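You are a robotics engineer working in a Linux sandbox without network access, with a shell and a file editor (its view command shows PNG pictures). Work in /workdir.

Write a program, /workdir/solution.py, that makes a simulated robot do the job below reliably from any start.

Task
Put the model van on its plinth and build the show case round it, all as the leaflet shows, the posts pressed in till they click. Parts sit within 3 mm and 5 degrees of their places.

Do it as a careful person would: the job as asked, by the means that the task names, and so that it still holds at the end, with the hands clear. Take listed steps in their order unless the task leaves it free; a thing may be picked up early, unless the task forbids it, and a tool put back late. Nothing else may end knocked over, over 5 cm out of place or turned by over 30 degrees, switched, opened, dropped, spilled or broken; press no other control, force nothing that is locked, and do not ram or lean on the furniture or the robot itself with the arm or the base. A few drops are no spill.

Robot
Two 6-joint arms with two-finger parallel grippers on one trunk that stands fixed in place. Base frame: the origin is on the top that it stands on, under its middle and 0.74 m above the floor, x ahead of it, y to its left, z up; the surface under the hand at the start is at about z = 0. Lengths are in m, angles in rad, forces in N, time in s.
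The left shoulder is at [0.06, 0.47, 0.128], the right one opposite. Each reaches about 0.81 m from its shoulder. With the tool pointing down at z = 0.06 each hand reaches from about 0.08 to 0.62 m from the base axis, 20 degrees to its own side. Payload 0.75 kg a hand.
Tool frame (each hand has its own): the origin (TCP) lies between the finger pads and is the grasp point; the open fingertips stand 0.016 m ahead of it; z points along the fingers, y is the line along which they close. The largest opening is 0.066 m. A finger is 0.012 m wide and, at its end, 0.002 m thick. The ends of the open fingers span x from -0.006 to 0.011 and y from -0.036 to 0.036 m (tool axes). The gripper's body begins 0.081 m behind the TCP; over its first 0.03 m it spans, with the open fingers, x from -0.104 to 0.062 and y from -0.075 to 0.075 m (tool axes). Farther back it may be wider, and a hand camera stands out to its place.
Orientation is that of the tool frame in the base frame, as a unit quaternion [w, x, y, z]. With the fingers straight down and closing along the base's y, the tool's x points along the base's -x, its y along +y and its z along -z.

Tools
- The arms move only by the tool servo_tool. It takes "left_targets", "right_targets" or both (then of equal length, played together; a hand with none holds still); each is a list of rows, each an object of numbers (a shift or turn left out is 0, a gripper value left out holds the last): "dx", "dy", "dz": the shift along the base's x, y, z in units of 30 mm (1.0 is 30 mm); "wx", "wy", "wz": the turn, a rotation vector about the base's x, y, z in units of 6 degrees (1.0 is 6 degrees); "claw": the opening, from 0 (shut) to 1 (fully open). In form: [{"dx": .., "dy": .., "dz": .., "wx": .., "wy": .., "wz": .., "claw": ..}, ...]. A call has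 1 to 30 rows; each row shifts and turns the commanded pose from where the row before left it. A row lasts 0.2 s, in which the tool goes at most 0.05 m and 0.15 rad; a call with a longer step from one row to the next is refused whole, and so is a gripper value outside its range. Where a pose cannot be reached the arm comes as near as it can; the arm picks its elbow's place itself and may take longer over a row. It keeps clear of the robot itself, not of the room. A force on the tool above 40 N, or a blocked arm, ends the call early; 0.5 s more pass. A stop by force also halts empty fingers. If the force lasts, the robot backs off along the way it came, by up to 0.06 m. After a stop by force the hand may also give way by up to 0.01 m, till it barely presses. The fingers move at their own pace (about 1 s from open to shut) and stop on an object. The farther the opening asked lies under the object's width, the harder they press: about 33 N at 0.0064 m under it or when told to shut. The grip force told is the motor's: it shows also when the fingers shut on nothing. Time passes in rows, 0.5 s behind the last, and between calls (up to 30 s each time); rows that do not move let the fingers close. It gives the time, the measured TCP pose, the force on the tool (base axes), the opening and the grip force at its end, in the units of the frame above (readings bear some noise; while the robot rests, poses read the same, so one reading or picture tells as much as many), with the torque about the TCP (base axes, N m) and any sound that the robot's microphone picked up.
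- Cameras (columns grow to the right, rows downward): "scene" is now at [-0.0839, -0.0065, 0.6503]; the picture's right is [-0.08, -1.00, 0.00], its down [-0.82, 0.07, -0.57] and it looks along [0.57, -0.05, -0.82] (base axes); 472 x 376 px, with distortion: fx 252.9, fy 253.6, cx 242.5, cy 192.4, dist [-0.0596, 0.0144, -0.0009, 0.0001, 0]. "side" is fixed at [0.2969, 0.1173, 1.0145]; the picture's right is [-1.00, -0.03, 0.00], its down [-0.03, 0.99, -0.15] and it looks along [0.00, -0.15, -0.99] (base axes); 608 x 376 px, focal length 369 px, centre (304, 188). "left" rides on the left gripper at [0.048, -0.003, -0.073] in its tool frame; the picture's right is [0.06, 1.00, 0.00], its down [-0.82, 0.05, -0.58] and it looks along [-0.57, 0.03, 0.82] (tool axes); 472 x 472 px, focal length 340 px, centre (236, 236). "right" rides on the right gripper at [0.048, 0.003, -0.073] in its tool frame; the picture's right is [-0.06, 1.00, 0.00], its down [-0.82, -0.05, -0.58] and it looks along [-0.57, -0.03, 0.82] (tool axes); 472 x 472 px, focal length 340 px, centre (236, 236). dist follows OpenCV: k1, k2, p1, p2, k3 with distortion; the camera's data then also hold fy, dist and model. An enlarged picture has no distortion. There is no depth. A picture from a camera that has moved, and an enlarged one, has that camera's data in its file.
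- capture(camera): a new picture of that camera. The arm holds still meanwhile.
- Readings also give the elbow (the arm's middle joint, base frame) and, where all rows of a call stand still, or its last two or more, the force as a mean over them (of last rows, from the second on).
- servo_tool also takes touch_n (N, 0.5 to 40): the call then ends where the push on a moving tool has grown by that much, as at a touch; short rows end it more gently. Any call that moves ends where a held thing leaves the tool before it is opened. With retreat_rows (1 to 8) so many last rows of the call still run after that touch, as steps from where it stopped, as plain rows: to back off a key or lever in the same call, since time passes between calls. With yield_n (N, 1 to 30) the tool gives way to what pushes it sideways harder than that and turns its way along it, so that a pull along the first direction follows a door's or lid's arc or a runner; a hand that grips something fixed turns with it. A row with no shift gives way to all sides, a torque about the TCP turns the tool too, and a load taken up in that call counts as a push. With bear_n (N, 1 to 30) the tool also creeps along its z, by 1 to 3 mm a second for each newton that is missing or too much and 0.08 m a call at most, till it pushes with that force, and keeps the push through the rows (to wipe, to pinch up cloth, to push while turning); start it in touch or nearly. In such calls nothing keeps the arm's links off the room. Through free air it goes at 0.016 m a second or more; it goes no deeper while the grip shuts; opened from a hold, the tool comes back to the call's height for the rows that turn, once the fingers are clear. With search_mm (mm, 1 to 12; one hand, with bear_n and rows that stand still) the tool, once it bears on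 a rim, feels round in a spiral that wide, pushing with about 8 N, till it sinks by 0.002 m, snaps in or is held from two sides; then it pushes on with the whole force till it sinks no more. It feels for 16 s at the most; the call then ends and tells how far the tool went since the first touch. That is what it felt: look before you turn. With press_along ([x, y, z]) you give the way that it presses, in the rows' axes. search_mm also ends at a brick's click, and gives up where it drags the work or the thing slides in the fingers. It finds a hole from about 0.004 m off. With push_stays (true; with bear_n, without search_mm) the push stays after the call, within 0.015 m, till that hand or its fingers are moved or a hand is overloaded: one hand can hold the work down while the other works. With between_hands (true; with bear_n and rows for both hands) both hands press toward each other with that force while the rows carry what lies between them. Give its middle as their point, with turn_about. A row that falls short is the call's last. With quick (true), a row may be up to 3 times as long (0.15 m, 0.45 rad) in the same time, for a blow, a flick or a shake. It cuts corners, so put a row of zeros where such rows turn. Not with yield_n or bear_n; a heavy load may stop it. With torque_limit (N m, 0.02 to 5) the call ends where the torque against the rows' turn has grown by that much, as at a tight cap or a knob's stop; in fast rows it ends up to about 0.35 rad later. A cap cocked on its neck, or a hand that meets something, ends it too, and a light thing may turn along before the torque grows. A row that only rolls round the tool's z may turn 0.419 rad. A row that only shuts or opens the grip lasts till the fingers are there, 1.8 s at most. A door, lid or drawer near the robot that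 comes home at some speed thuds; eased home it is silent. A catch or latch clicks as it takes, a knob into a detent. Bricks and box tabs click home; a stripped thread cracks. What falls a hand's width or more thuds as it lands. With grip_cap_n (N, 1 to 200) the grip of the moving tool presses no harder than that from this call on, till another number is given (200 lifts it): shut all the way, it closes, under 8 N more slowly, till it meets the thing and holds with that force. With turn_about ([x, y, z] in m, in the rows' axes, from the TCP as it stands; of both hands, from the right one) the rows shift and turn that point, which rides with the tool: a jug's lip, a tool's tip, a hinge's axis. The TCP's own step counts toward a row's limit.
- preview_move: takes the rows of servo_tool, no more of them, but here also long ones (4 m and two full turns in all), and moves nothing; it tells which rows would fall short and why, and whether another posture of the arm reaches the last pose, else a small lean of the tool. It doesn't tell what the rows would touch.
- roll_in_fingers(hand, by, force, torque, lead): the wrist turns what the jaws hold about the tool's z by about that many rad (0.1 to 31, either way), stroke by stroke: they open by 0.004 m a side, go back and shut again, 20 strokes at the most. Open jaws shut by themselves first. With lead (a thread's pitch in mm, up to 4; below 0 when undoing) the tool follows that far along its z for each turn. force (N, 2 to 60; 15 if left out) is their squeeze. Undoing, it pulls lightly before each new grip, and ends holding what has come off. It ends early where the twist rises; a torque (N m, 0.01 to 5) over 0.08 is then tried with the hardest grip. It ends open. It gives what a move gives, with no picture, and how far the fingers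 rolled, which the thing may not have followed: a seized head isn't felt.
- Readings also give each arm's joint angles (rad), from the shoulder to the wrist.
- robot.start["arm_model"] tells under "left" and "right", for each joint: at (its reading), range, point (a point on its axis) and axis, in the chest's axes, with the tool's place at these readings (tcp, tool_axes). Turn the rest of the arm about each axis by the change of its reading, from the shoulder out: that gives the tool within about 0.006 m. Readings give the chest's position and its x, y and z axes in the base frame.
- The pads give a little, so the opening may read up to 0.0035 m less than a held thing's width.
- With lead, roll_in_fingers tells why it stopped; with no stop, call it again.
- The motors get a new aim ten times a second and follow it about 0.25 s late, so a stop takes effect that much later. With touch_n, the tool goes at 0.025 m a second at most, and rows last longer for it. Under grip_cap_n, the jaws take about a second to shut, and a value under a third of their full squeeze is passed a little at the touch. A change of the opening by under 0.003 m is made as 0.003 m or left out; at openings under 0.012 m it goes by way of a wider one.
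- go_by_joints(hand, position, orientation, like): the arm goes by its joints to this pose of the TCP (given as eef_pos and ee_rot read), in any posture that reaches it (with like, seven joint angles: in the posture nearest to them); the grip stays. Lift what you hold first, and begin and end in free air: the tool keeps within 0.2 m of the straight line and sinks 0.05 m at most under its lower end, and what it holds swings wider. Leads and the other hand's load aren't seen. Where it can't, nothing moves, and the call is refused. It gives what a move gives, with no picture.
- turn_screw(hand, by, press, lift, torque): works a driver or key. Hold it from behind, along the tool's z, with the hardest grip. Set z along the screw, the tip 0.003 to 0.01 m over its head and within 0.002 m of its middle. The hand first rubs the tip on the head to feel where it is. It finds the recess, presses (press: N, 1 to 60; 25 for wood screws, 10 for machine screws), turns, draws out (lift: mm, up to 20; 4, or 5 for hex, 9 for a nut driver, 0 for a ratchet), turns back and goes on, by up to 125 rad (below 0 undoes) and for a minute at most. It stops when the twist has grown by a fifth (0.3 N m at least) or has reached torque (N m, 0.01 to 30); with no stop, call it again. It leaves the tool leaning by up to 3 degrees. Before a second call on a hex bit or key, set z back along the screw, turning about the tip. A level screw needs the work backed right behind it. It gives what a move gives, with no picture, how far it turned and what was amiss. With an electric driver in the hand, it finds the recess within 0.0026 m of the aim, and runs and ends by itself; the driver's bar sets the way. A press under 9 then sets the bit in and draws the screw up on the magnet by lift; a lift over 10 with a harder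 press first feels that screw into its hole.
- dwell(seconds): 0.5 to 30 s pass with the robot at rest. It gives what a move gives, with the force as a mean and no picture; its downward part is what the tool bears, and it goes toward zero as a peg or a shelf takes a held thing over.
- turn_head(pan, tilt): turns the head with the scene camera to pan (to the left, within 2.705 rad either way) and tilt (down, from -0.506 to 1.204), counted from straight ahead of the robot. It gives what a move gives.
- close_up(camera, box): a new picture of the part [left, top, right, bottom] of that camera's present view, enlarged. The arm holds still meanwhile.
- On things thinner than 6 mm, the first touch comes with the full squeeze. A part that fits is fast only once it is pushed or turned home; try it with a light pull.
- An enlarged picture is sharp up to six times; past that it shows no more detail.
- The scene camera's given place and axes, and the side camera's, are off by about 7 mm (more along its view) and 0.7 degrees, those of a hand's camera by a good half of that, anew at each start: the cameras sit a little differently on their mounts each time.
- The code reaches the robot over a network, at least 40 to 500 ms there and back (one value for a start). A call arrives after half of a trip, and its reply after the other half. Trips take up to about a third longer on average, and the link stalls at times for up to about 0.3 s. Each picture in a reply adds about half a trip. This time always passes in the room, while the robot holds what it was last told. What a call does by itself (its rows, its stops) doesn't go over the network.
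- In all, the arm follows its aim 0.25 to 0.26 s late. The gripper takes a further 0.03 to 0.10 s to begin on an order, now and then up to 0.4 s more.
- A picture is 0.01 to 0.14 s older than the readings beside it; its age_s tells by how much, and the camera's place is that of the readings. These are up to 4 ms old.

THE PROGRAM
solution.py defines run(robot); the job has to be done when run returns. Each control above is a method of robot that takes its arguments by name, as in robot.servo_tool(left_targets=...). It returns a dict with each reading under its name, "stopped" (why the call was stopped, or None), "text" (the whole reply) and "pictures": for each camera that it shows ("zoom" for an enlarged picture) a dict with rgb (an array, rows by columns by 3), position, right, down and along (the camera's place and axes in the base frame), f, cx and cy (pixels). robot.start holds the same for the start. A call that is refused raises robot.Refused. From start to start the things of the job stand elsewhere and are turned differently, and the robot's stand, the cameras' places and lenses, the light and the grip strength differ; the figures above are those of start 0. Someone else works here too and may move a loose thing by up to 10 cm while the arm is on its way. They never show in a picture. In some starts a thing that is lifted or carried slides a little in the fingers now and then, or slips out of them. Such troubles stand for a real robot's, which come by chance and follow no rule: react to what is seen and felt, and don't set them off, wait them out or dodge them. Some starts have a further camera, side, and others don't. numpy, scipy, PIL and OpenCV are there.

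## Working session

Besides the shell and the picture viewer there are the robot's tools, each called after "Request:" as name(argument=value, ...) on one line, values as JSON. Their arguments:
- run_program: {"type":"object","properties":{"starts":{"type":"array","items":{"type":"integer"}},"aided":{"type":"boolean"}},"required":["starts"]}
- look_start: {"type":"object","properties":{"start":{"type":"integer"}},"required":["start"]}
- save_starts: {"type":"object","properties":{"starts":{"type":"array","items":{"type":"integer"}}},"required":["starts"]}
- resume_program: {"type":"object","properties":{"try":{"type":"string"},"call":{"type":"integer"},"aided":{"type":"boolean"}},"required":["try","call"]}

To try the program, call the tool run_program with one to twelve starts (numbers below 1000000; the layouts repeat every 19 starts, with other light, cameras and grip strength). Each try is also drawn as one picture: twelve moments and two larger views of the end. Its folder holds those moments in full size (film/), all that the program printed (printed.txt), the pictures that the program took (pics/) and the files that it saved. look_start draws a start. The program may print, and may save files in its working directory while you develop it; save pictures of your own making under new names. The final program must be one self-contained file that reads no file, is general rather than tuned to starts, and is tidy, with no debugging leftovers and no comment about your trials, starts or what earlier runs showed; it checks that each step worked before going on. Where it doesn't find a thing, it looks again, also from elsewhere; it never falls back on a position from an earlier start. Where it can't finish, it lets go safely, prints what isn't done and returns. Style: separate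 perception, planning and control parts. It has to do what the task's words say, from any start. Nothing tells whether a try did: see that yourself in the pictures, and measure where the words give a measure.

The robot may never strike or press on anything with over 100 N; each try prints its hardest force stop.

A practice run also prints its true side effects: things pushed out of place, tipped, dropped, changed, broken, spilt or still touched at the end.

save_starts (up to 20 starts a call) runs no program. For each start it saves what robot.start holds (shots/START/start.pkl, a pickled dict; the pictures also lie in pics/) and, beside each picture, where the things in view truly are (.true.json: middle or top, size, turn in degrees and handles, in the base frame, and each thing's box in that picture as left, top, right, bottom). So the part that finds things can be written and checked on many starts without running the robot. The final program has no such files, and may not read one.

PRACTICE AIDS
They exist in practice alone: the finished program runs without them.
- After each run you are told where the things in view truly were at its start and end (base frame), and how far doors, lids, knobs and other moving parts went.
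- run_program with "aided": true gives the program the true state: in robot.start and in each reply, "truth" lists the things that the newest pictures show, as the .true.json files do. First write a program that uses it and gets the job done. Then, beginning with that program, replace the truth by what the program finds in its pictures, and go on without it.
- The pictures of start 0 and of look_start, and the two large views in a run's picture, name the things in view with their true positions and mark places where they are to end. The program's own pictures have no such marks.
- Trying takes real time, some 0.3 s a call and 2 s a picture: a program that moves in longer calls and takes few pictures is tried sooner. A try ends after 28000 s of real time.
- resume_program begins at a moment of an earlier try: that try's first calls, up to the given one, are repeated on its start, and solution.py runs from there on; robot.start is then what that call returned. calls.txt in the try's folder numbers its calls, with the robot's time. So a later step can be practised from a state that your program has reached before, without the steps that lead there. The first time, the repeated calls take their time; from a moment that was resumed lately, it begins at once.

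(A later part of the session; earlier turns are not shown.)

```bash
cd /workdir && cat src/d_see.py
```

```text
# ======================================================================================
# Perception: finding things, and where the hands truly are
# ======================================================================================

class Trouble(Exception):
    """A step didn't work out as it should."""


class Calibration:
    """Learns from looks how an arm's true hand lies off its readings (a Kalman filter).

    The state: the base's pose, the joints' offsets, their sag, the hand's offset, and the joints' play,
    which is forgotten as the arm moves on.
    """

    PLAY = 0.15 * DEG

    def __init__(self, kinematics):
        self.kinematics, self.base, self.last = kinematics, pose(), np.zeros(6)
        self.state = np.zeros((5, 6))
        self.covariance = np.diag(np.r_[spread(9 * MM, 0.8 * DEG), [2.5 * DEG] * 6, [1.5 * DEG] * 6,
                                        spread(3 * MM, 0.7 * DEG), [self.PLAY] * 6] ** 2)

    def weight_shares(self, q):
        """Roughly how much of the arm's weight each joint bears."""
        lever = self.kinematics.jacobian(q)[2]
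        return lever / np.array([1, 0.6, 0.4, 0.4, 0.4, 1])

    def move_on(self, q):
        kept = np.exp(-np.abs(q - self.last) / 0.25 - np.abs(q - self.last).max() / 0.5)
        fading = np.r_[np.ones(24), kept]
        self.state[4] *= kept
        self.covariance *= np.outer(fading, fading)
        self.covariance[24:, 24:] += np.diag((1.02 - kept ** 2) * self.PLAY ** 2)
        self.last = q

    def offsets(self, q):
        return self.state[1] + self.state[2] * self.weight_shares(q) + self.state[4]

    def origin(self):
        return nudged(self.base, self.state[0])

    def hand(self, q):
        return self.origin() @ self.kinematics.forward(q + self.offsets(q)) @ local_step(self.state[3])

    def joints(self, hand):
        """The readings at which the hand truly has this pose."""
        true = self.kinematics.solve(inverse(self.origin()) @ hand @ inverse(local_step(self.state[3])))
        return true - self.offsets(true - self.state[1])

    def slopes(self, q):
        origin, hand = self.origin(), self.hand(q)
        by_base = np.eye(6)
        by_base[:3, 3:] = -cross_matrix(hand[:3, 3] - origin[:3, 3])
        by_joints = np.kron(np.eye(2), origin[:3, :3]) @ self.kinematics.jacobian(q + self.offsets(q))
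        return np.hstack([by_base, by_joints, by_joints * self.weight_shares(q),
                          np.kron(np.eye(2), hand[:3, :3]), by_joints])

    def doubt(self, q):
        slopes = self.slopes(q)
        return slopes @ self.covariance @ slopes.T + np.diag(spread(0.15 * MM, 0.05 * DEG) ** 2)

    def learn(self, q, hand, uncertainty):
        """Takes in the outcome of a fit that began from doubt(q)."""
        before = self.doubt(q)
        gain = self.covariance @ self.slopes(q).T @ np.linalg.inv(before)
        for _ in range(2):
            self.state += (gain @ gap(hand, self.hand(q))).reshape(5, 6)
        self.covariance -= gain @ (before - uncertainty) @ gain.T


class Hand(Frame):
    """An arm as the model sees it: the hand's true pose, and all that rides on it."""

    def __init__(self, link, side):
        super().__init__(pose())
        self.link, self.side = link, side
        start = link.robot.start
        self.kinematics = Kinematics(start["arm_model"][side], np.array(start["chest position"]))
        self.calibration = Calibration(self.kinematics)
        self.camera = Frame(inverse(self.read_pose()) @ stated_camera(start["pictures"][side]), self)
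        self.fingers = [Body("finger", FINGERS[k], pose(), self) for k in (-1, 1)]
        self.palm = Body("palm", PALM, pose(), self)
        self.links = [Body("arm", shape, pose()) for shape in (UPPER_ARM, FOREARM)]

    def read(self, name):
        return self.link.reading[f"{self.side}_{name}"]

    def read_pose(self):
        return self.link.tools[self.side]

    def joints(self):
        return self.kinematics.solve(self.read_pose())

    def update(self):
        q = self.joints()
        self.T = self.calibration.hand(q)
        for body, T in zip(self.links, self.kinematics.chain(q + self.calibration.offsets(q))):
            body.T = self.calibration.origin() @ T
        for finger, k in zip(self.fingers, (-1, 1)):
            finger.local = pose((0, k * (self.read("opening") / 2 - 0.07 * MM), 0))
        return self

    def belief(self):
        self.calibration.move_on(self.joints())
        return Belief(self.update(), self.calibration.doubt(self.joints()))

    def holds(self, part):
        width = part.kind.width
        return part.parent is self and abs(self.read("opening") - width) < min(4.5 * MM, 0.7 * width)

    def bodies(self):
        return self.fingers + [self.palm] + self.links


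def likeness(rgb, material):
    """How like a material each pixel looks, from 0 to 1, in light or shade."""
    difference = np.log(rgb + 15) - np.log(COLOURS[MATERIAL[material]] + 15).astype(np.float32)
    brightness = difference.mean(-1)
    tint = ((difference - brightness[..., None]) ** 2).sum(-1)
    return np.exp(-0.5 * (tint / TINT_SPREAD.get(material, 0.16) ** 2 + (brightness / 0.55) ** 2) ** 2)


TINT_SPREAD = {"teal": 0.4, "brass": 0.5, "walnut": 0.25, "mat": 0.2}
UNLIKE = {"teal": ("leaflet", "plinth"), "cream": ("plinth",), "post": ("plinth",), "frame": ("plinth",)}


def pixel_grid(left, top, width, height):
    return np.stack(np.meshgrid(left + np.arange(width), top + np.arange(height)), -1).reshape(-1, 2).astype(float)


def point_at_height(view, pixel, z):
    camera = view.camera.T
    ray = camera[:3, :3] @ view.rays(np.array([pixel], float))[0]
    return camera[:3, 3] + ray * (z - camera[2, 3]) / ray[2]


def best_overlay(view, bodies, votes):
    """Slides the picture of the bodies over the votes for each material: the best score and shift in pixels."""
    outline = view.project(np.vstack([body.corners() for body in bodies]))
    corner, size = np.floor(outline.min(0)).astype(int), np.ceil(np.ptp(outline, axis=0)).astype(int) + 1
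    reach, step = int(size.max() / 3), max(1, int(size.max() / 90))
    labels = cast(view, bodies, corner + step * pixel_grid(0, 0, *(size // step)))[2].reshape(size[::-1] // step)
    span = (size + 2 * reach) // step
    window = (corner - reach + step * pixel_grid(0, 0, *span)).astype(np.float32).reshape(span[1], span[0], 2)
    scores = sum(cv2.matchTemplate(cv2.remap(vote, window[..., 0], window[..., 1], cv2.INTER_NEAREST),
                                   np.float32(labels == MATERIAL[material]), cv2.TM_CCORR)
                 for material, vote in votes.items())
    _, score, _, best = cv2.minMaxLoc(scores)
    return score * step ** 2, step * np.array(best) - reach


def overlay_poses(view, body, riders, votes, seed, stances, floor):
    """Each stance of the body, put where its picture best overlays the votes near the seed pixel."""
    found = []
    for rot in stances:
        lowest = (body.shape.bulk @ rot[2]).min()
        middle = rot @ body.shape.middle
        pixel = np.array(seed, float)
        z = floor(point_at_height(view, pixel, MAT_TOP * MM + middle[2] - lowest)) + middle[2] - lowest
        body.T = pose(point_at_height(view, pixel, z) - middle, rot)
        score, shift = best_overlay(view, [body] + riders, votes)
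        found.append((score, pose(point_at_height(view, pixel + shift, z) - middle, rot)))
    return found


def stances_of(kind):
    """The ways in which a part may rest."""
    lying = about_y(90 * DEG)
    rests = {POST.name: (lying,), LONG_PANE.name: (lying,), SHORT_PANE.name: (lying,)}.get(kind.name, (np.eye(3),))
    whole = 360 if kind.likeness == 1 else 180
    return [about_z(yaw * DEG) @ rest for rest in rests for yaw in range(0, whole, 12)]


class Observer:
    """Takes the pictures and keeps the bench and the hands true to them."""

    def __init__(self, link, bench, hands):
        self.link, self.bench, self.hands = link, bench, hands
        self.cameras = {"scene": Frame(pose()), **{hand.side: hand.camera for hand in hands}}
        self.wide = {name: View(link.robot.start["pictures"][name], camera) for name, camera in self.cameras.items()}

    def bodies(self):
        return self.bench.bodies() + [body for hand in self.hands for body in hand.bodies()]

    def picture(self, name, points=None, margin=10 * MM):
        """The camera's whole view, or an enlarged one round some points."""
        wide = self.wide[name]
        low, size = np.zeros(2), wide.size
        if points is not None:
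            seen = apply(inverse(wide.camera.T), points)
            pixels = wide.pixels(seen)
            extent = np.ptp(pixels, axis=0) + 2 * margin * wide.f / seen[:, 2].min()
            size = np.ceil(wide.size * np.clip((extent / wide.size).max(), 1 / 6, 1))
            low = np.round(np.clip((pixels.min(0) + pixels.max(0) - size) / 2, 0, wide.size - size))
        return self.link.picture(name, (*low, *(low + size)))

    def view(self, name, points=None, margin=10 * MM):
        return View(self.picture(name, points, margin), self.cameras[name])

    def find_fingers(self, hand):
        """Sets the hand's camera straight by its fingers: they alone are dark both now and at the start."""
        view = View(self.picture(hand.side), Frame(hand.camera.local))
        view.rgb = np.maximum(view.rgb, self.wide[hand.side].rgb).clip(0, 130)
        fingers = [Body(finger.name, finger.shape, finger.local) for finger in hand.update().fingers]
        stated, best = view.camera.T, GOOD_FIT
        for offset in itertools.product((0, -7 * MM, 7 * MM), (0,), (0, -7 * MM, 7 * MM)):
            view.camera.T = shifted(stated, offset)
            belief = Belief(view.camera, spread(4 * MM, 0.35 * DEG), mean=stated)
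            share = Fit([view], fingers, fingers, [belief]).search().refine().agreement()[0]
            if share > best:
                best, hand.camera.local = share, view.camera.T

    def find_board(self):
        """Places the scene camera, and with it the robot, in the board's frame."""
        picture, camera = self.picture("scene"), self.cameras["scene"]
        stated = stated_camera(picture)
        view, board = View(picture, Frame(stated)), Body("board", BOARD, pose())
        votes = {name: 2 * likeness(view.rgb, name) - 1 for name in ("mat", "walnut")}
        seed = cv2.minMaxLoc(cv2.blur(votes["mat"], (int(view.f * 0.7), int(view.f * 0.2))))[3]
        for yaws in (range(-30, 31, 10), range(-30, 31, 2)):
            board.T = max(overlay_poses(view, board, [Body("plinth", PLINTH, pose(), board)], votes, seed,
                                        [about_z(yaw * DEG) for yaw in yaws], lambda point: 0.0),
                          key=lambda found: found[0])[1]
            seed = view.project(board.middle())
        stand = Frame(pose())
        camera.parent, camera.local, view.camera = stand, inverse(board.T) @ stated, camera
        beliefs = [Belief(stand, spread(np.array([6, 6, 1]) * MM, np.array([0.1, 0.1, 1.5]) * DEG)),
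                   Belief(camera, spread(7 * MM, 0.7 * DEG), stand)]
        bodies = self.bench.bodies()
        Fit([view], bodies, bodies, beliefs).search().refine()
        views = [self.view("scene", slab(0, y, 130, 120, (0, 60)) * MM) for y in (-240, 240)]
        views.append(self.view("scene", self.bench.plinth.corners()))
        fit = Fit(views, bodies, bodies, beliefs).refine((8, 5, 3, 2))
        camera.attach(None)
        for hand in self.hands:
            hand.calibration.base = camera.T @ inverse(stated)
            hand.update()
        return fit.agreement()[0] > GOOD_FIT

    def find_leaflet(self):
        """The leaflet stands behind the board; the hands have to keep clear of it."""
        leaflet = Body("leaflet", LEAFLET, pose())
        view = self.view("scene", slab(280, 0, 130, 380, (0, 270)) * MM)
        table = view.mask([slab(260, 0, 100, 380, (0,)) * MM])
        votes = {"paper": np.float32(table * (2 * likeness(self.balanced(view), "paper") - 0.6))}
        seed = view.project(np.array([280, 0, 132]) * MM)
        for _ in range(3):
            leaflet.T = overlay_poses(view, leaflet, [], votes, seed, [np.eye(3)], lambda point: 0.0)[0][1]
            seed = view.project(leaflet.middle())
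        belief = Belief(leaflet, spread(np.array([12, 12, 0.3]) * MM, np.array([0.1, 0.5, 3]) * DEG))
        if Fit([view], self.bodies() + [leaflet], [leaflet], [belief]).search().refine().agreement()[0] > 0.4:
            self.bench.fixtures.append(leaflet)

    def balanced(self, view):
        """The picture's colours, scaled so that the mat has its usual one; glare counts as cream."""
        pixels = 6 * pixel_grid(0, 0, *(view.size // 6))
        pixels = pixels[cast(view, self.bodies(), pixels)[2] == MATERIAL["mat"]]
        if len(pixels) < 30:
            return view.rgb
        scaled = view.rgb * np.float32(COLOURS[MATERIAL["mat"]] / np.median(view.colours(pixels), axis=0))
        return np.where(view.rgb.min(-1, keepdims=True) > 225, np.float32(COLOURS[MATERIAL["cream"]]), scaled)

    def votes_for(self, part, view):
        """For each of the part's colours, how much each pixel speaks for the part being there."""
        rgb, bench, votes = self.balanced(view), view.mask([slab(10, 0, 270, 450, (0, 50)) * MM]), {}
        for name in part.kind.colours:
            known = [block for body in self.bodies() for block in body.bulk()
                     if body is not part and body.name not in ("board",) + UNLIKE.get(name, ())]
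            votes[name] = np.float32(np.where(bench & ~view.mask(known, grown=2), 1.6 * likeness(rgb, name) - 0.6, -0.1))
        return votes

    def find(self, kind, name="scene"):
        """Searches one camera's view of the bench for a part that may lie anywhere."""
        part = Part(kind, pose())
        self.bench.parts.append(part)
        view = self.view(name, slab(10, 0, 200, 420, (0,)) * MM if name == "scene" else None)
        votes = self.votes_for(part, view)
        signs, found = cv2.GaussianBlur(votes[part.kind.colours[0]].clip(0), (0, 0), view.f * 0.02), []
        for _ in range(4):
            seed = cv2.minMaxLoc(signs)[3]
            cv2.circle(signs, seed, int(view.f * 0.08), 0, -1)
            found += overlay_poses(view, part, [], votes, seed, stances_of(part.kind), self.bench.floor)
        found.sort(key=lambda guess: -guess[0])
        tried = []
        for score, guess in found[:12]:
            if score <= 0.6 * found[0][0] or any(like_poses(part.kind, guess, T, 15 * MM, 20 * DEG) for T in tried):
                continue
            tried.append(guess)
            part.T = guess
            closer = self.view(name, part.corners(), 20 * MM)
            for deviation in (spread(np.array([5, 5, 2]) * MM, np.array([4, 4, 7]) * DEG), spread(2 * MM, 3 * DEG)):
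                fit = self.fit([closer], [part], [Belief(part, deviation)]).search().refine()
            share, count = fit.agreement()
            if share > GOOD_FIT and count > 40:
                return True
        self.bench.parts.remove(part)
        return False

    def fit(self, views, wanted, beliefs):
        return Fit(views, self.bodies(), wanted, beliefs)

    def look(self, hands, part=None, scene=False, guesses=()):
        """Measures the hands, a part with them, and with the scene camera the board and the plinth too.

        The first hand's camera takes in all it can. Returns whether the part was seen near its believed place,
        or near one of the guesses.
        """
        self.link.settle()
        for hand in self.hands:
            hand.update()
        board, plinth, beliefs = self.bench.board, self.bench.plinth, []
        focus = plinth.corners() if part is None else np.vstack([part.corners(), part.corners() - (0, 0, 25 * MM)])
        views = [self.view(hand.side, focus if k else None, 22 * MM) for k, hand in enumerate(hands)]
        marks = [body for body in self.bench.bodies() if body is not part and body.rides_on(board)]
        if scene:
            self.track(self.view("scene", board.corners()), board, [body for body in marks if not body.rides_on(plinth)])
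            views.append(self.view("scene", np.vstack([focus, plinth.corners()])))
            beliefs += self.track(views[-1], plinth, [body for body in marks if body.rides_on(plinth)])
        for view, hand in zip(list(views), hands):
            beliefs.append(hand.belief())
            if not self.locate(view, hand, marks, beliefs[-1]):
                views.remove(view)
        found = self.follow(views, [part], part_belief, part_trials(part, guesses)) if part else []
        if views:
            fit = self.fit(views, marks + [part] * len(found), beliefs + found).refine((3, 2))
            seen_at = part.T if part else None
            for hand in hands:
                hand.calibration.learn(hand.joints(), hand.T, fit.uncertainty(hand))
                hand.update()
            if found:
                part.T = seen_at
        return bool(found)

    def track(self, view, body, marks):
        """Follows the board or the plinth, which slide at a light push."""
        if Edges(view, self.bodies(), marks).weight.sum() < 40:
            return []
        beliefs = self.follow([view], marks, sliding_belief, [(body.T, 1, 0.0), (body.T, 5, 0.02), (body.T, 16, 0.05)])
        if not beliefs:
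            raise Trouble(f"the {body.name} isn't where it was")
        return beliefs

    def locate(self, view, hand, marks, belief):
        """Fits a hand to the marks in its camera's view. Rows of like things mislead, so a fair fit isn't enough."""
        expected, best = hand.T, (POOR_FIT, None)
        for leads in (marks, self.bench.fixtures[:2]) * 3:
            hand.T = expected
            self.fit([view], leads, [belief]).search()
            share, count = self.fit([view], marks, [belief]).refine().agreement()
            if count < 20 or share > (GOOD_FIT if norm(gap(hand.T, expected)[:3]) < 3 * MM else SURE_FIT):
                return True
            best = max(best, (share, hand.T), key=lambda outcome: outcome[0])
        hand.T = expected if best[1] is None else best[1]
        return best[1] is not None

    def follow(self, views, bodies, believe, trials):
        """Fits the first of the bodies from each trial's pose, slack and handicap, while a trial can still win.

        Returns the belief that holds, if any.
        """
        body = bodies[0]
        score, beliefs, best = GOOD_FIT, [], body.T
        for body.T, slack, handicap in trials:
            if score < 0.97 - handicap:
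                belief = believe(body, slack)
                fit = self.fit(views, bodies, [belief])
                share, count = (fit.refine((4, 3, 2)) if slack == 1 else fit.search().refine()).agreement()
                if share - handicap > score and count > 15:
                    score, beliefs, best = share - handicap, [belief], body.T
        body.T = best
        return beliefs


SURE_FIT, GOOD_FIT, POOR_FIT = 0.9, 0.6, 0.45


def sliding_belief(body, slack):
    return Belief(body, slack * spread(np.array([0.2, 0.2, 0.01]) * MM, np.array([0.005, 0.005, 0.06]) * DEG))


def part_belief(part, slack):
    """How far a part may be off: in the fingers it slides and turns in the pads' plane, and little out of it."""
    if not isinstance(part.parent, Hand):
        return Belief(part, slack * spread(0.4 * MM, 0.4 * DEG), part.parent)
    about_pads, little = np.eye(6), max(1, slack / 4)
    about_pads[:3, 3:] = -cross_matrix(part.local[:3, 3])
    root = about_pads * spread(np.array([slack, 0.7 * little, slack]) * 0.4 * MM,
                               np.array([0.8 * little, slack, 1.6 * little]) * 0.5 * DEG)
    return Belief(part, root @ root.T, part.parent, part.between_pads())


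def part_trials(part, guesses):
    """Where to look for a part: at the guesses, where it was, and as if it had moved."""
    trials = [(guess, 1, -0.05) for guess in guesses] + [(part.T, 1, 0.0), (part.T, 4, 0.03)]
    if isinstance(part.parent, Hand):
        hand, planned = part.parent.T, inverse(part.grip)
        trials += [(hand @ planned, 3, 0.03), (part.T, 14, 0.06)]
        trials += [(raised(part.T, -slide * MM), 8, 0.06) for slide in (5, 11)]
        trials += [(raised(hand @ pose(rot=about_y(angle * DEG)) @ planned, -slide * MM), 10, 0.12)
                   for angle, slide in ((0, 18), (15, 4), (-15, 4), (30, 4), (-30, 4))]
    elif part.kind in (VAN, LID):
        trials.append((part.T, 14, 0.06))
    return trials


def twins(kind, T):
    """The poses in which a part of this kind looks the same as in T."""
    return [T @ flat_pose(0, 0, 0, 2 * np.pi * k / kind.likeness) for k in range(kind.likeness)]


def nearest_twin(kind, T, other):
    return max(twins(kind, T), key=lambda twin: np.trace(twin[:3, :3].T @ other[:3, :3]))


def like_poses(kind, first, second, distance, angle):
    step = gap(nearest_twin(kind, first, second), second)
    return norm(step[:3]) < distance and norm(step[3:]) < angle
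```

```bash
cd /workdir && cat src/e_plan.py src/f_arm.py
```

```text
# ======================================================================================
# Planning
# ======================================================================================

PAD = 2.5 * MM          # the pads' middle along the hand's x
STAND_OFF = 55 * MM     # the hand comes to a part, and leaves it, along this much of its z
LIFT, HOVER = 28 * MM, 19 * MM
TILTS = np.array([0, 12, -12, 22, -22, 30, -30, 38, -38, 46, -46]) * DEG
TABLE = slab(0, 0, 900, 900, (-50, 0))[None] * MM
OFF_THE_MAT = np.array([slab(100, side * 600, 300, 205, (0, 150)) for side in (-1, 1)]) * MM
ALL_WAYS = np.array([about_z(yaw * DEG) @ about_y(lean * DEG) @ UP
                     for lean in (30, 60, 90) for yaw in range(0, 360, 20)])


def clearances(moving, fixed):
    """Of two sets of eight-cornered blocks: a lower bound on each fixed block's distance from the moving ones."""
    blocks = np.concatenate([moving, fixed])
    edges = np.concatenate([blocks[:, [1, 2, 4]] - blocks[:, :1], blocks[:, [6, 5, 3]] - blocks[:, 7:]])
    ways = np.cross(edges, np.roll(edges, 1, axis=1)).reshape(-1, 3)
    ways = np.vstack([ways / np.linalg.norm(ways, axis=1)[:, None], ALL_WAYS]).T
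    first, second = moving @ ways, fixed @ ways
    return np.maximum(first.min(1)[:, None] - second.max(1), second.min(1) - first.max(1)[:, None]).max(2).min(0)


def clearance(moving, fixed):
    return clearances(moving, fixed).min()


def hand_bulk(T, opening):
    return apply(T, np.concatenate([FINGERS[k].bulk + (0, k * opening / 2, 0) for k in (-1, 1)] + [PALM.bulk]))


def posture_cost(q):
    """How awkward a posture is; infinite near a joint's end or with the arm stretched."""
    _, shoulder, elbow, twist, bend, roll = q
    if not (shoulder < 1.3 and 0.42 < elbow < 2.6 and abs(twist) < 1.7 and 0.4 < bend < 2.08 and abs(roll) < 2.9):
        return np.inf
    excess = np.array([(0.85 - elbow) / 0.3, (bend - 1.85) / 0.2, (0.8 - bend) / 0.3, (abs(roll) - 2.4) / 0.4])
    return (excess.clip(0) ** 2).sum() + 0.05 * roll ** 2


def grips_of(kind, upright):
    """Poses of the hand in a part's frame. A part that lies flat is taken by the very fingertips."""
    pull_back = pose((-PAD, 0, 0 if upright else -8 * MM))
    for k, tilt, offset in itertools.product(range(kind.turns), TILTS, kind.grip_offsets):
        rot = about_z(np.pi / 2 + 2 * np.pi * k / kind.turns) @ about_y(np.pi + tilt)
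        yield (tilt / (30 * DEG)) ** 2 + (offset / 0.03) ** 2, pose((0, offset, kind.grip_height), rot) @ pull_back


def slants_of(kind, T):
    """A part that leans a little may be gripped as if it stood straight, for the pads then right it."""
    yield 0.0, pose()
    if 3 * DEG < lean_of(T) < 20 * DEG:
        pivot = pose((0, 0, kind.grip_height))
        yield 1.0, pivot @ pose(rot=T[:3, :3].T @ about_z(yaw_of(T))) @ inverse(pivot)


def backed(T, distance=STAND_OFF):
    return T @ pose((0, 0, -distance))


def fingertip(tilt):
    """The lowest point of the shut fingers, in the hand's frame."""
    return np.array([2.9 - 4.5 * np.sign(tilt), 0, 14.4]) * MM


class Transfer(NamedTuple):
    cost: float
    hand: Hand
    part: Part
    take: np.ndarray    # the hand's pose in the part's frame, before the fingers shut
    grip: np.ndarray    # and after
    start: np.ndarray   # the part's pose before
    goal: Frame         # and after


class Planner:
    def __init__(self, bench, hands):
        self.bench, self.hands = bench, hands

    def obstacles(self, without=None):
        return np.concatenate([TABLE] + [body.bulk() for body in self.bench.bodies() if body is not without])

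    def transfer(self, part, start, goal, depth):
        """The best way to take a part from start to goal in one grip, or None."""
        options = []
        for hand, (cost, grip), (extra, slant) in itertools.product(
                self.hands, grips_of(part.kind, lean_of(start) < 45 * DEG), slants_of(part.kind, start)):
            cost += extra + self.stroke_cost(hand, start @ slant @ grip, LIFT)
            if cost < np.inf:
                options += [Transfer(cost + self.stroke_cost(hand, twin @ grip, depth + HOVER)
                                     + 0.15 * norm(gap(twin, start)[3:]) ** 2,
                                     hand, part, slant @ grip, grip, start, Frame(twin))
                            for twin in twins(part.kind, goal)]
        best, obstacles = None, self.obstacles(part)
        for option in sorted(options, key=lambda option: option.cost):
            if option.cost >= (best.cost if best else np.inf):
                break
            room = min(clearance(hand_bulk(backed(T, back), part.kind.opening), obstacles)
                       for T in (start @ option.take, option.goal.T @ option.grip)
                       for back in (0, STAND_OFF / 2, STAND_OFF))
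            cost = option.cost + 3 * max(0, 1 - room / (10 * MM)) ** 2
            if room > 0.5 * MM and cost < (best.cost if best else np.inf):
                best = option._replace(cost=cost)
        return best

    @staticmethod
    def stroke_cost(hand, T, rise):
        return max(posture_cost(hand.calibration.joints(each)) for each in (raised(T, rise), T, backed(T)))

    def step(self, parts, place):
        """The best transfer of one of the parts to the place, or else to a spot from where there is one."""
        options = [self.transfer(part, part.T, place.T, part.kind.depth) for part in parts]
        best = min(filter(None, options), key=lambda option: option.cost, default=None)
        if best:
            best.goal.attach(self.bench.plinth)
        elif place.kind in (VAN, LID):
            best = self.staging(parts[0], place.T)
        if best is None:
            raise Trouble("no hand can bring it to its place")
        return best

    def staging(self, part, goal):
        """A transfer to a free place on the mat, from where the part can go to its goal."""
        others = self.obstacles(part)
        others = others[others[..., 2].max(1) > (MAT_TOP + 1) * MM]
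        mat, best = self.bench.board.bulk()[0], None
        places = sorted(itertools.product(range(-80, 121, 25), range(-250, 301, 25)), key=norm)
        for (x, y), yaw in itertools.product(places, range(0, 360 // part.kind.likeness, 30)):
            place = spot(x, y, MAT_TOP, yaw * DEG)
            footprint = part.corners(place)[:, :2]
            if (np.any(footprint < mat.min(0)[:2] - 15 * MM) or np.any(footprint > mat.max(0)[:2] + 15 * MM)
                    or clearance(part.bulk(place), others) < 10 * MM):
                continue
            first = self.transfer(part, part.T, place, 0)
            second = first and self.transfer(part, place, goal, part.kind.depth)
            if second and first.cost + second.cost < (best.cost if best else np.inf):
                best = first._replace(cost=first.cost + second.cost)
            if best and best.cost < 2 + norm((x, y)) / 25:
                break
        return best

    def press(self, post):
        """The hand, and its pose, whose shut fingertips bear best on the post's top."""
        top, options = apply(post.T, (0, 0, POST_HEIGHT * MM)), []
        for hand, yaw, tilt in itertools.product(self.hands, range(0, 360, 45), TILTS[:5]):
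            T = pose(top, about_z(yaw * DEG) @ about_y(np.pi + tilt)) @ pose(-fingertip(tilt))
            options.append((self.stroke_cost(hand, T, LIFT) + (tilt / (15 * DEG)) ** 2, hand, T))
        cost, hand, T = min(options, key=lambda option: option[0])
        if cost == np.inf:
            raise Trouble("no hand reaches its top")
        return hand, T

    def vantage(self, hand):
        """Where an idle hand waits: at its own side, with the plinth in its camera's view."""
        side = 1 if hand.side == "left" else -1
        return pose((-10 * MM, side * 380 * MM, 250 * MM), about_z(-side * np.pi / 2) @ about_y(np.pi - 36 * DEG))

    def route(self, hand, goal, opening, load=None):
        """Joint angles along a way to the goal, which rises over all that stands between."""
        calibration = hand.calibration
        obstacles = np.concatenate([self.obstacles(load), OFF_THE_MAT] + [
            body.bulk() for other in self.hands if other is not hand for body in other.bodies()])

        def room(q):
            T = calibration.hand(q)
            bulk = hand_bulk(T, opening)
            return clearances(bulk if load is None else np.concatenate([bulk, load.bulk(T @ load.local)]), obstacles)

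        def lifted(q, level):
            T = calibration.hand(q)
            rise = max(0.0, level - T[2, 3])
            straight = calibration.joints(raised(T, rise))
            if posture_cost(straight) < posture_cost(q) + 1:
                return straight
            return q - np.eye(6)[1] * rise / norm((T[:3, 3] - apply(calibration.origin(), hand.kinematics.shoulder))[:2])

        def spare_room(q):
            """What is close at an end of the way may be close near that end."""
            needed = np.min([near - 3 * MM + 0.1 * norm(calibration.hand(q)[:3, 3] - point) for point, near in ends], 0)
            return (room(q) - needed.clip(max=25 * MM)).min()

        start, end = hand.joints(), calibration.joints(goal)
        ends = [(calibration.hand(q)[:3, 3], room(q)) for q in (start, end)]
        best = (-np.inf, None)
        for level in (0.0, 0.13, 0.16, 0.19, 0.22, 0.26, 0.3):
            path = joint_path(hand.kinematics, [start, lifted(start, level), lifted(end, level), end], 12 * MM)
            spare = min(map(spare_room, path))
            best = max(best, (spare, path), key=lambda option: option[0])
            if spare >= 0:
                break
        return best[1]


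def effort(first, second):
    """The size of a move between two poses, with a turn counted as the way of a point 0.22 m out."""
    step = gap(first, second)
    return max(norm(step[:3]), 0.22 * norm(step[3:]))


def joint_path(kinematics, corners, spacing):
    path = [corners[0]]
    for start, end in zip(corners, corners[1:]):
        coarse = [kinematics.forward(q) for q in np.linspace(start, end, 9)]
        count = math.ceil(8 * max(map(effort, coarse, coarse[1:])) / spacing - 1e-6)
        path += list(np.linspace(start, end, count + 1)[1:])


# ======================================================================================
# Control
# ======================================================================================

ROW_UNITS, FULL_OPENING = spread(30 * MM, 6 * DEG), 66 * MM
JOINT_STIFFNESS = np.array([55, 340, 280, 14, 55, 10])     # N m / rad
TOUCH, PRESS_STEP, PRESS_LIMIT = 8.5, 2.5, 38.0             # N


class Link:
    """Makes the robot's calls, and keeps the newest readings and each tool's pose as read."""

    def __init__(self, robot):
        self.robot, self.reading, self.tools, self.clicks = robot, {}, {}, 0
        self.note(robot.start)

    def note(self, reading):
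        self.reading = reading
        for side in ("left", "right"):
            w, x, y, z = reading[f"{side}_ee_rot"]
            self.tools[side] = pose(reading[f"{side}_eef_pos"], Rotation.from_quat([x, y, z, w]).as_matrix())

    def ask(self, name, **arguments):
        try:
            reply = getattr(self.robot, name)(**arguments)
        except self.robot.Refused as refusal:
            raise Trouble(f"the robot refused a call: {refusal}") from refusal
        self.clicks += bool(re.search("heard:.*(snap|click)", reply["text"]))
        return reply

    def call(self, name, **arguments):
        self.note(self.ask(name, **arguments))
        return self.reading

    def picture(self, camera, box):
        return self.ask("close_up", camera=camera, box=[int(edge) for edge in box])["pictures"]["zoom"]

    def settle(self):
        """An arm may creep on after a move; this waits for it and reads its pose anew."""
        self.call("dwell", seconds=0.6)


class Arm:
    """Moves one hand. The soft joints trail their command, so fine moves are steered by the readings."""

    def __init__(self, link, hand):
        self.link, self.hand = link, hand

    def send(self, steps, opening=None, **options):
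        """Plays one row for each step of the command (a shift and a turn, base axes). Tells whether all ran."""
        rows = [dict(zip(("dx", "dy", "dz", "wx", "wy", "wz"), map(float, step / ROW_UNITS))) for step in steps]
        if opening is not None:
            rows[0]["claw"] = float(np.clip(opening / FULL_OPENING, 0, 1))
        for chunk in np.array_split(np.array(rows), math.ceil(len(rows) / 30)):
            reply = self.link.call("servo_tool", **{f"{self.hand.side}_targets": list(chunk)}, **options)
            if reply["stopped"]:
                break
        self.hand.update()
        if "left the tool" in (reply["stopped"] or ""):
            raise Trouble("it slipped out of the fingers")
        return not reply["stopped"]

    def follow(self, path, opening=None):
        """Runs along joint angles, with a gentle start and end."""
        forward = self.hand.kinematics.forward
        poses = [forward(q) for q in path]
        way = np.r_[0, np.cumsum(list(map(effort, poses, poses[1:])))]
        share = np.linspace(0, 1, math.ceil(way[-1] / (22 * MM)) + 3)
        marks = way[-1] * (share - 0.35 * np.sin(2 * np.pi * share) / (2 * np.pi))
        poses = [forward([np.interp(mark, way, column) for column in path.T]) for mark in marks]
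        if not self.send(list(map(gap, poses[1:], poses)), opening):
            raise Trouble(f"the {self.hand.side} arm was stopped on its way")

    def correction(self, goal):
        """The step of the command that would bring the true hand to the goal."""
        return gap(self.hand.kinematics.forward(self.hand.calibration.joints(goal)), self.hand.read_pose())

    def shift(self, step, pace=10 * MM, **options):
        """Moves the command along a straight line."""
        count = max(1, math.ceil(max(norm(step[:3]), 0.22 * norm(step[3:])) / pace))
        return self.send([step / count] * count, **options)

    def reach(self, goal, sideways=1.0 * MM, upward=2.0 * MM, tries=5):
        """Goes straight to the goal, and corrects until it is within the given distances."""
        for k in range(tries):
            miss = gap(goal, self.hand.T)
            if norm(miss[:2]) < sideways and abs(miss[2]) < upward and norm(miss[3:]) < 1 * DEG:
                return True
            step = self.correction(goal)
            if k and abs(miss[2]) < upward:
                step[2] = 0
            if not self.shift(step):
                break
        return False

    def push(self):
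        """The upward force on the hand, reckoned from the shoulder's torque, in which friction is steadiest."""
        kinematics = self.hand.kinematics
        lever = backed(self.hand.read_pose(), kinematics.lengths[2])[:3, 3] - kinematics.shoulder
        torque = np.cross(lever, self.hand.read("wrist_force")) + self.hand.read("torque")
        return np.cross(lever, UP) @ torque / norm(lever[:2]) ** 2

    def steer(self, goal, down, gain):
        """The step of the command that lowers the hand, and takes that share off its miss of the goal's plumb line."""
        plumb = self.correction(raised(self.hand.T, -down))
        return plumb + gain * (self.correction(raised(goal, self.hand.T[2, 3] - goal[2, 3] - down)) - plumb)

    def sink(self, goal, height, gain=0.8):
        """Lowers the hand to a height over the goal, keeping it plumb over it. Tells whether it got there.

        Where something holds it up, the strain that has built up is taken back.
        """
        strain = np.zeros(6)
        while (above := self.hand.T[2, 3] - goal[2, 3]) > height:
            if -strain[2] > (4 * MM if self.push() > TOUCH else 30 * MM):
                self.shift(-strain)
                return False
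            down = np.clip((above - height) / 3, 2 * MM, 8 * MM)
            before, step = self.hand.read_pose(), self.steer(goal, down, gain)
            if not self.shift(step):
                return False
            strain += step - gap(self.hand.read_pose(), before)
            if strain[2] > 0 or above - (self.hand.T[2, 3] - goal[2, 3]) > 0.7 * down:
                strain[:] = 0
        return True

    def rise(self, height):
        """Lifts the hand, at first in short steps, for the joints come free one by one and would swing it aside."""
        start = self.hand.T
        for _ in range(10):
            if self.hand.T[2, 3] - start[2, 3] > 11 * MM or not self.shift(self.steer(start, -4 * MM, 0.8)):
                break
        self.reach(raised(start, height), sideways=5 * MM, upward=8 * MM)

    def lean(self, point, force):
        """The step of the command that makes a point of the hand push straight down with more force."""
        kinematics, q = self.hand.kinematics, self.hand.joints()
        wrench = np.r_[-UP, np.cross(self.hand.T[:3, :3] @ point, -UP)] * force
        torques = kinematics.jacobian(q + self.hand.calibration.offsets(q)).T @ wrench
        return kinematics.jacobian(q) @ (torques / JOINT_STIFFNESS)

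    def bear(self, goal, point, done):
        """Pushes down with a point of the hand, harder and harder and plumb over the goal, until done() holds."""
        pushed = np.zeros(6)
        for _ in range(30):
            if done() or self.push() > PRESS_LIMIT or self.hand.T[2, 3] < goal[2, 3] - 5 * MM:
                break
            step = self.lean(point, PRESS_STEP) + self.steer(goal, 0, 0.8)
            if not self.shift(step):
                return
            pushed += step
        self.shift(-pushed)

    def set_fingers(self, opening):
        return self.send([np.zeros(6)] * 2, opening)
```

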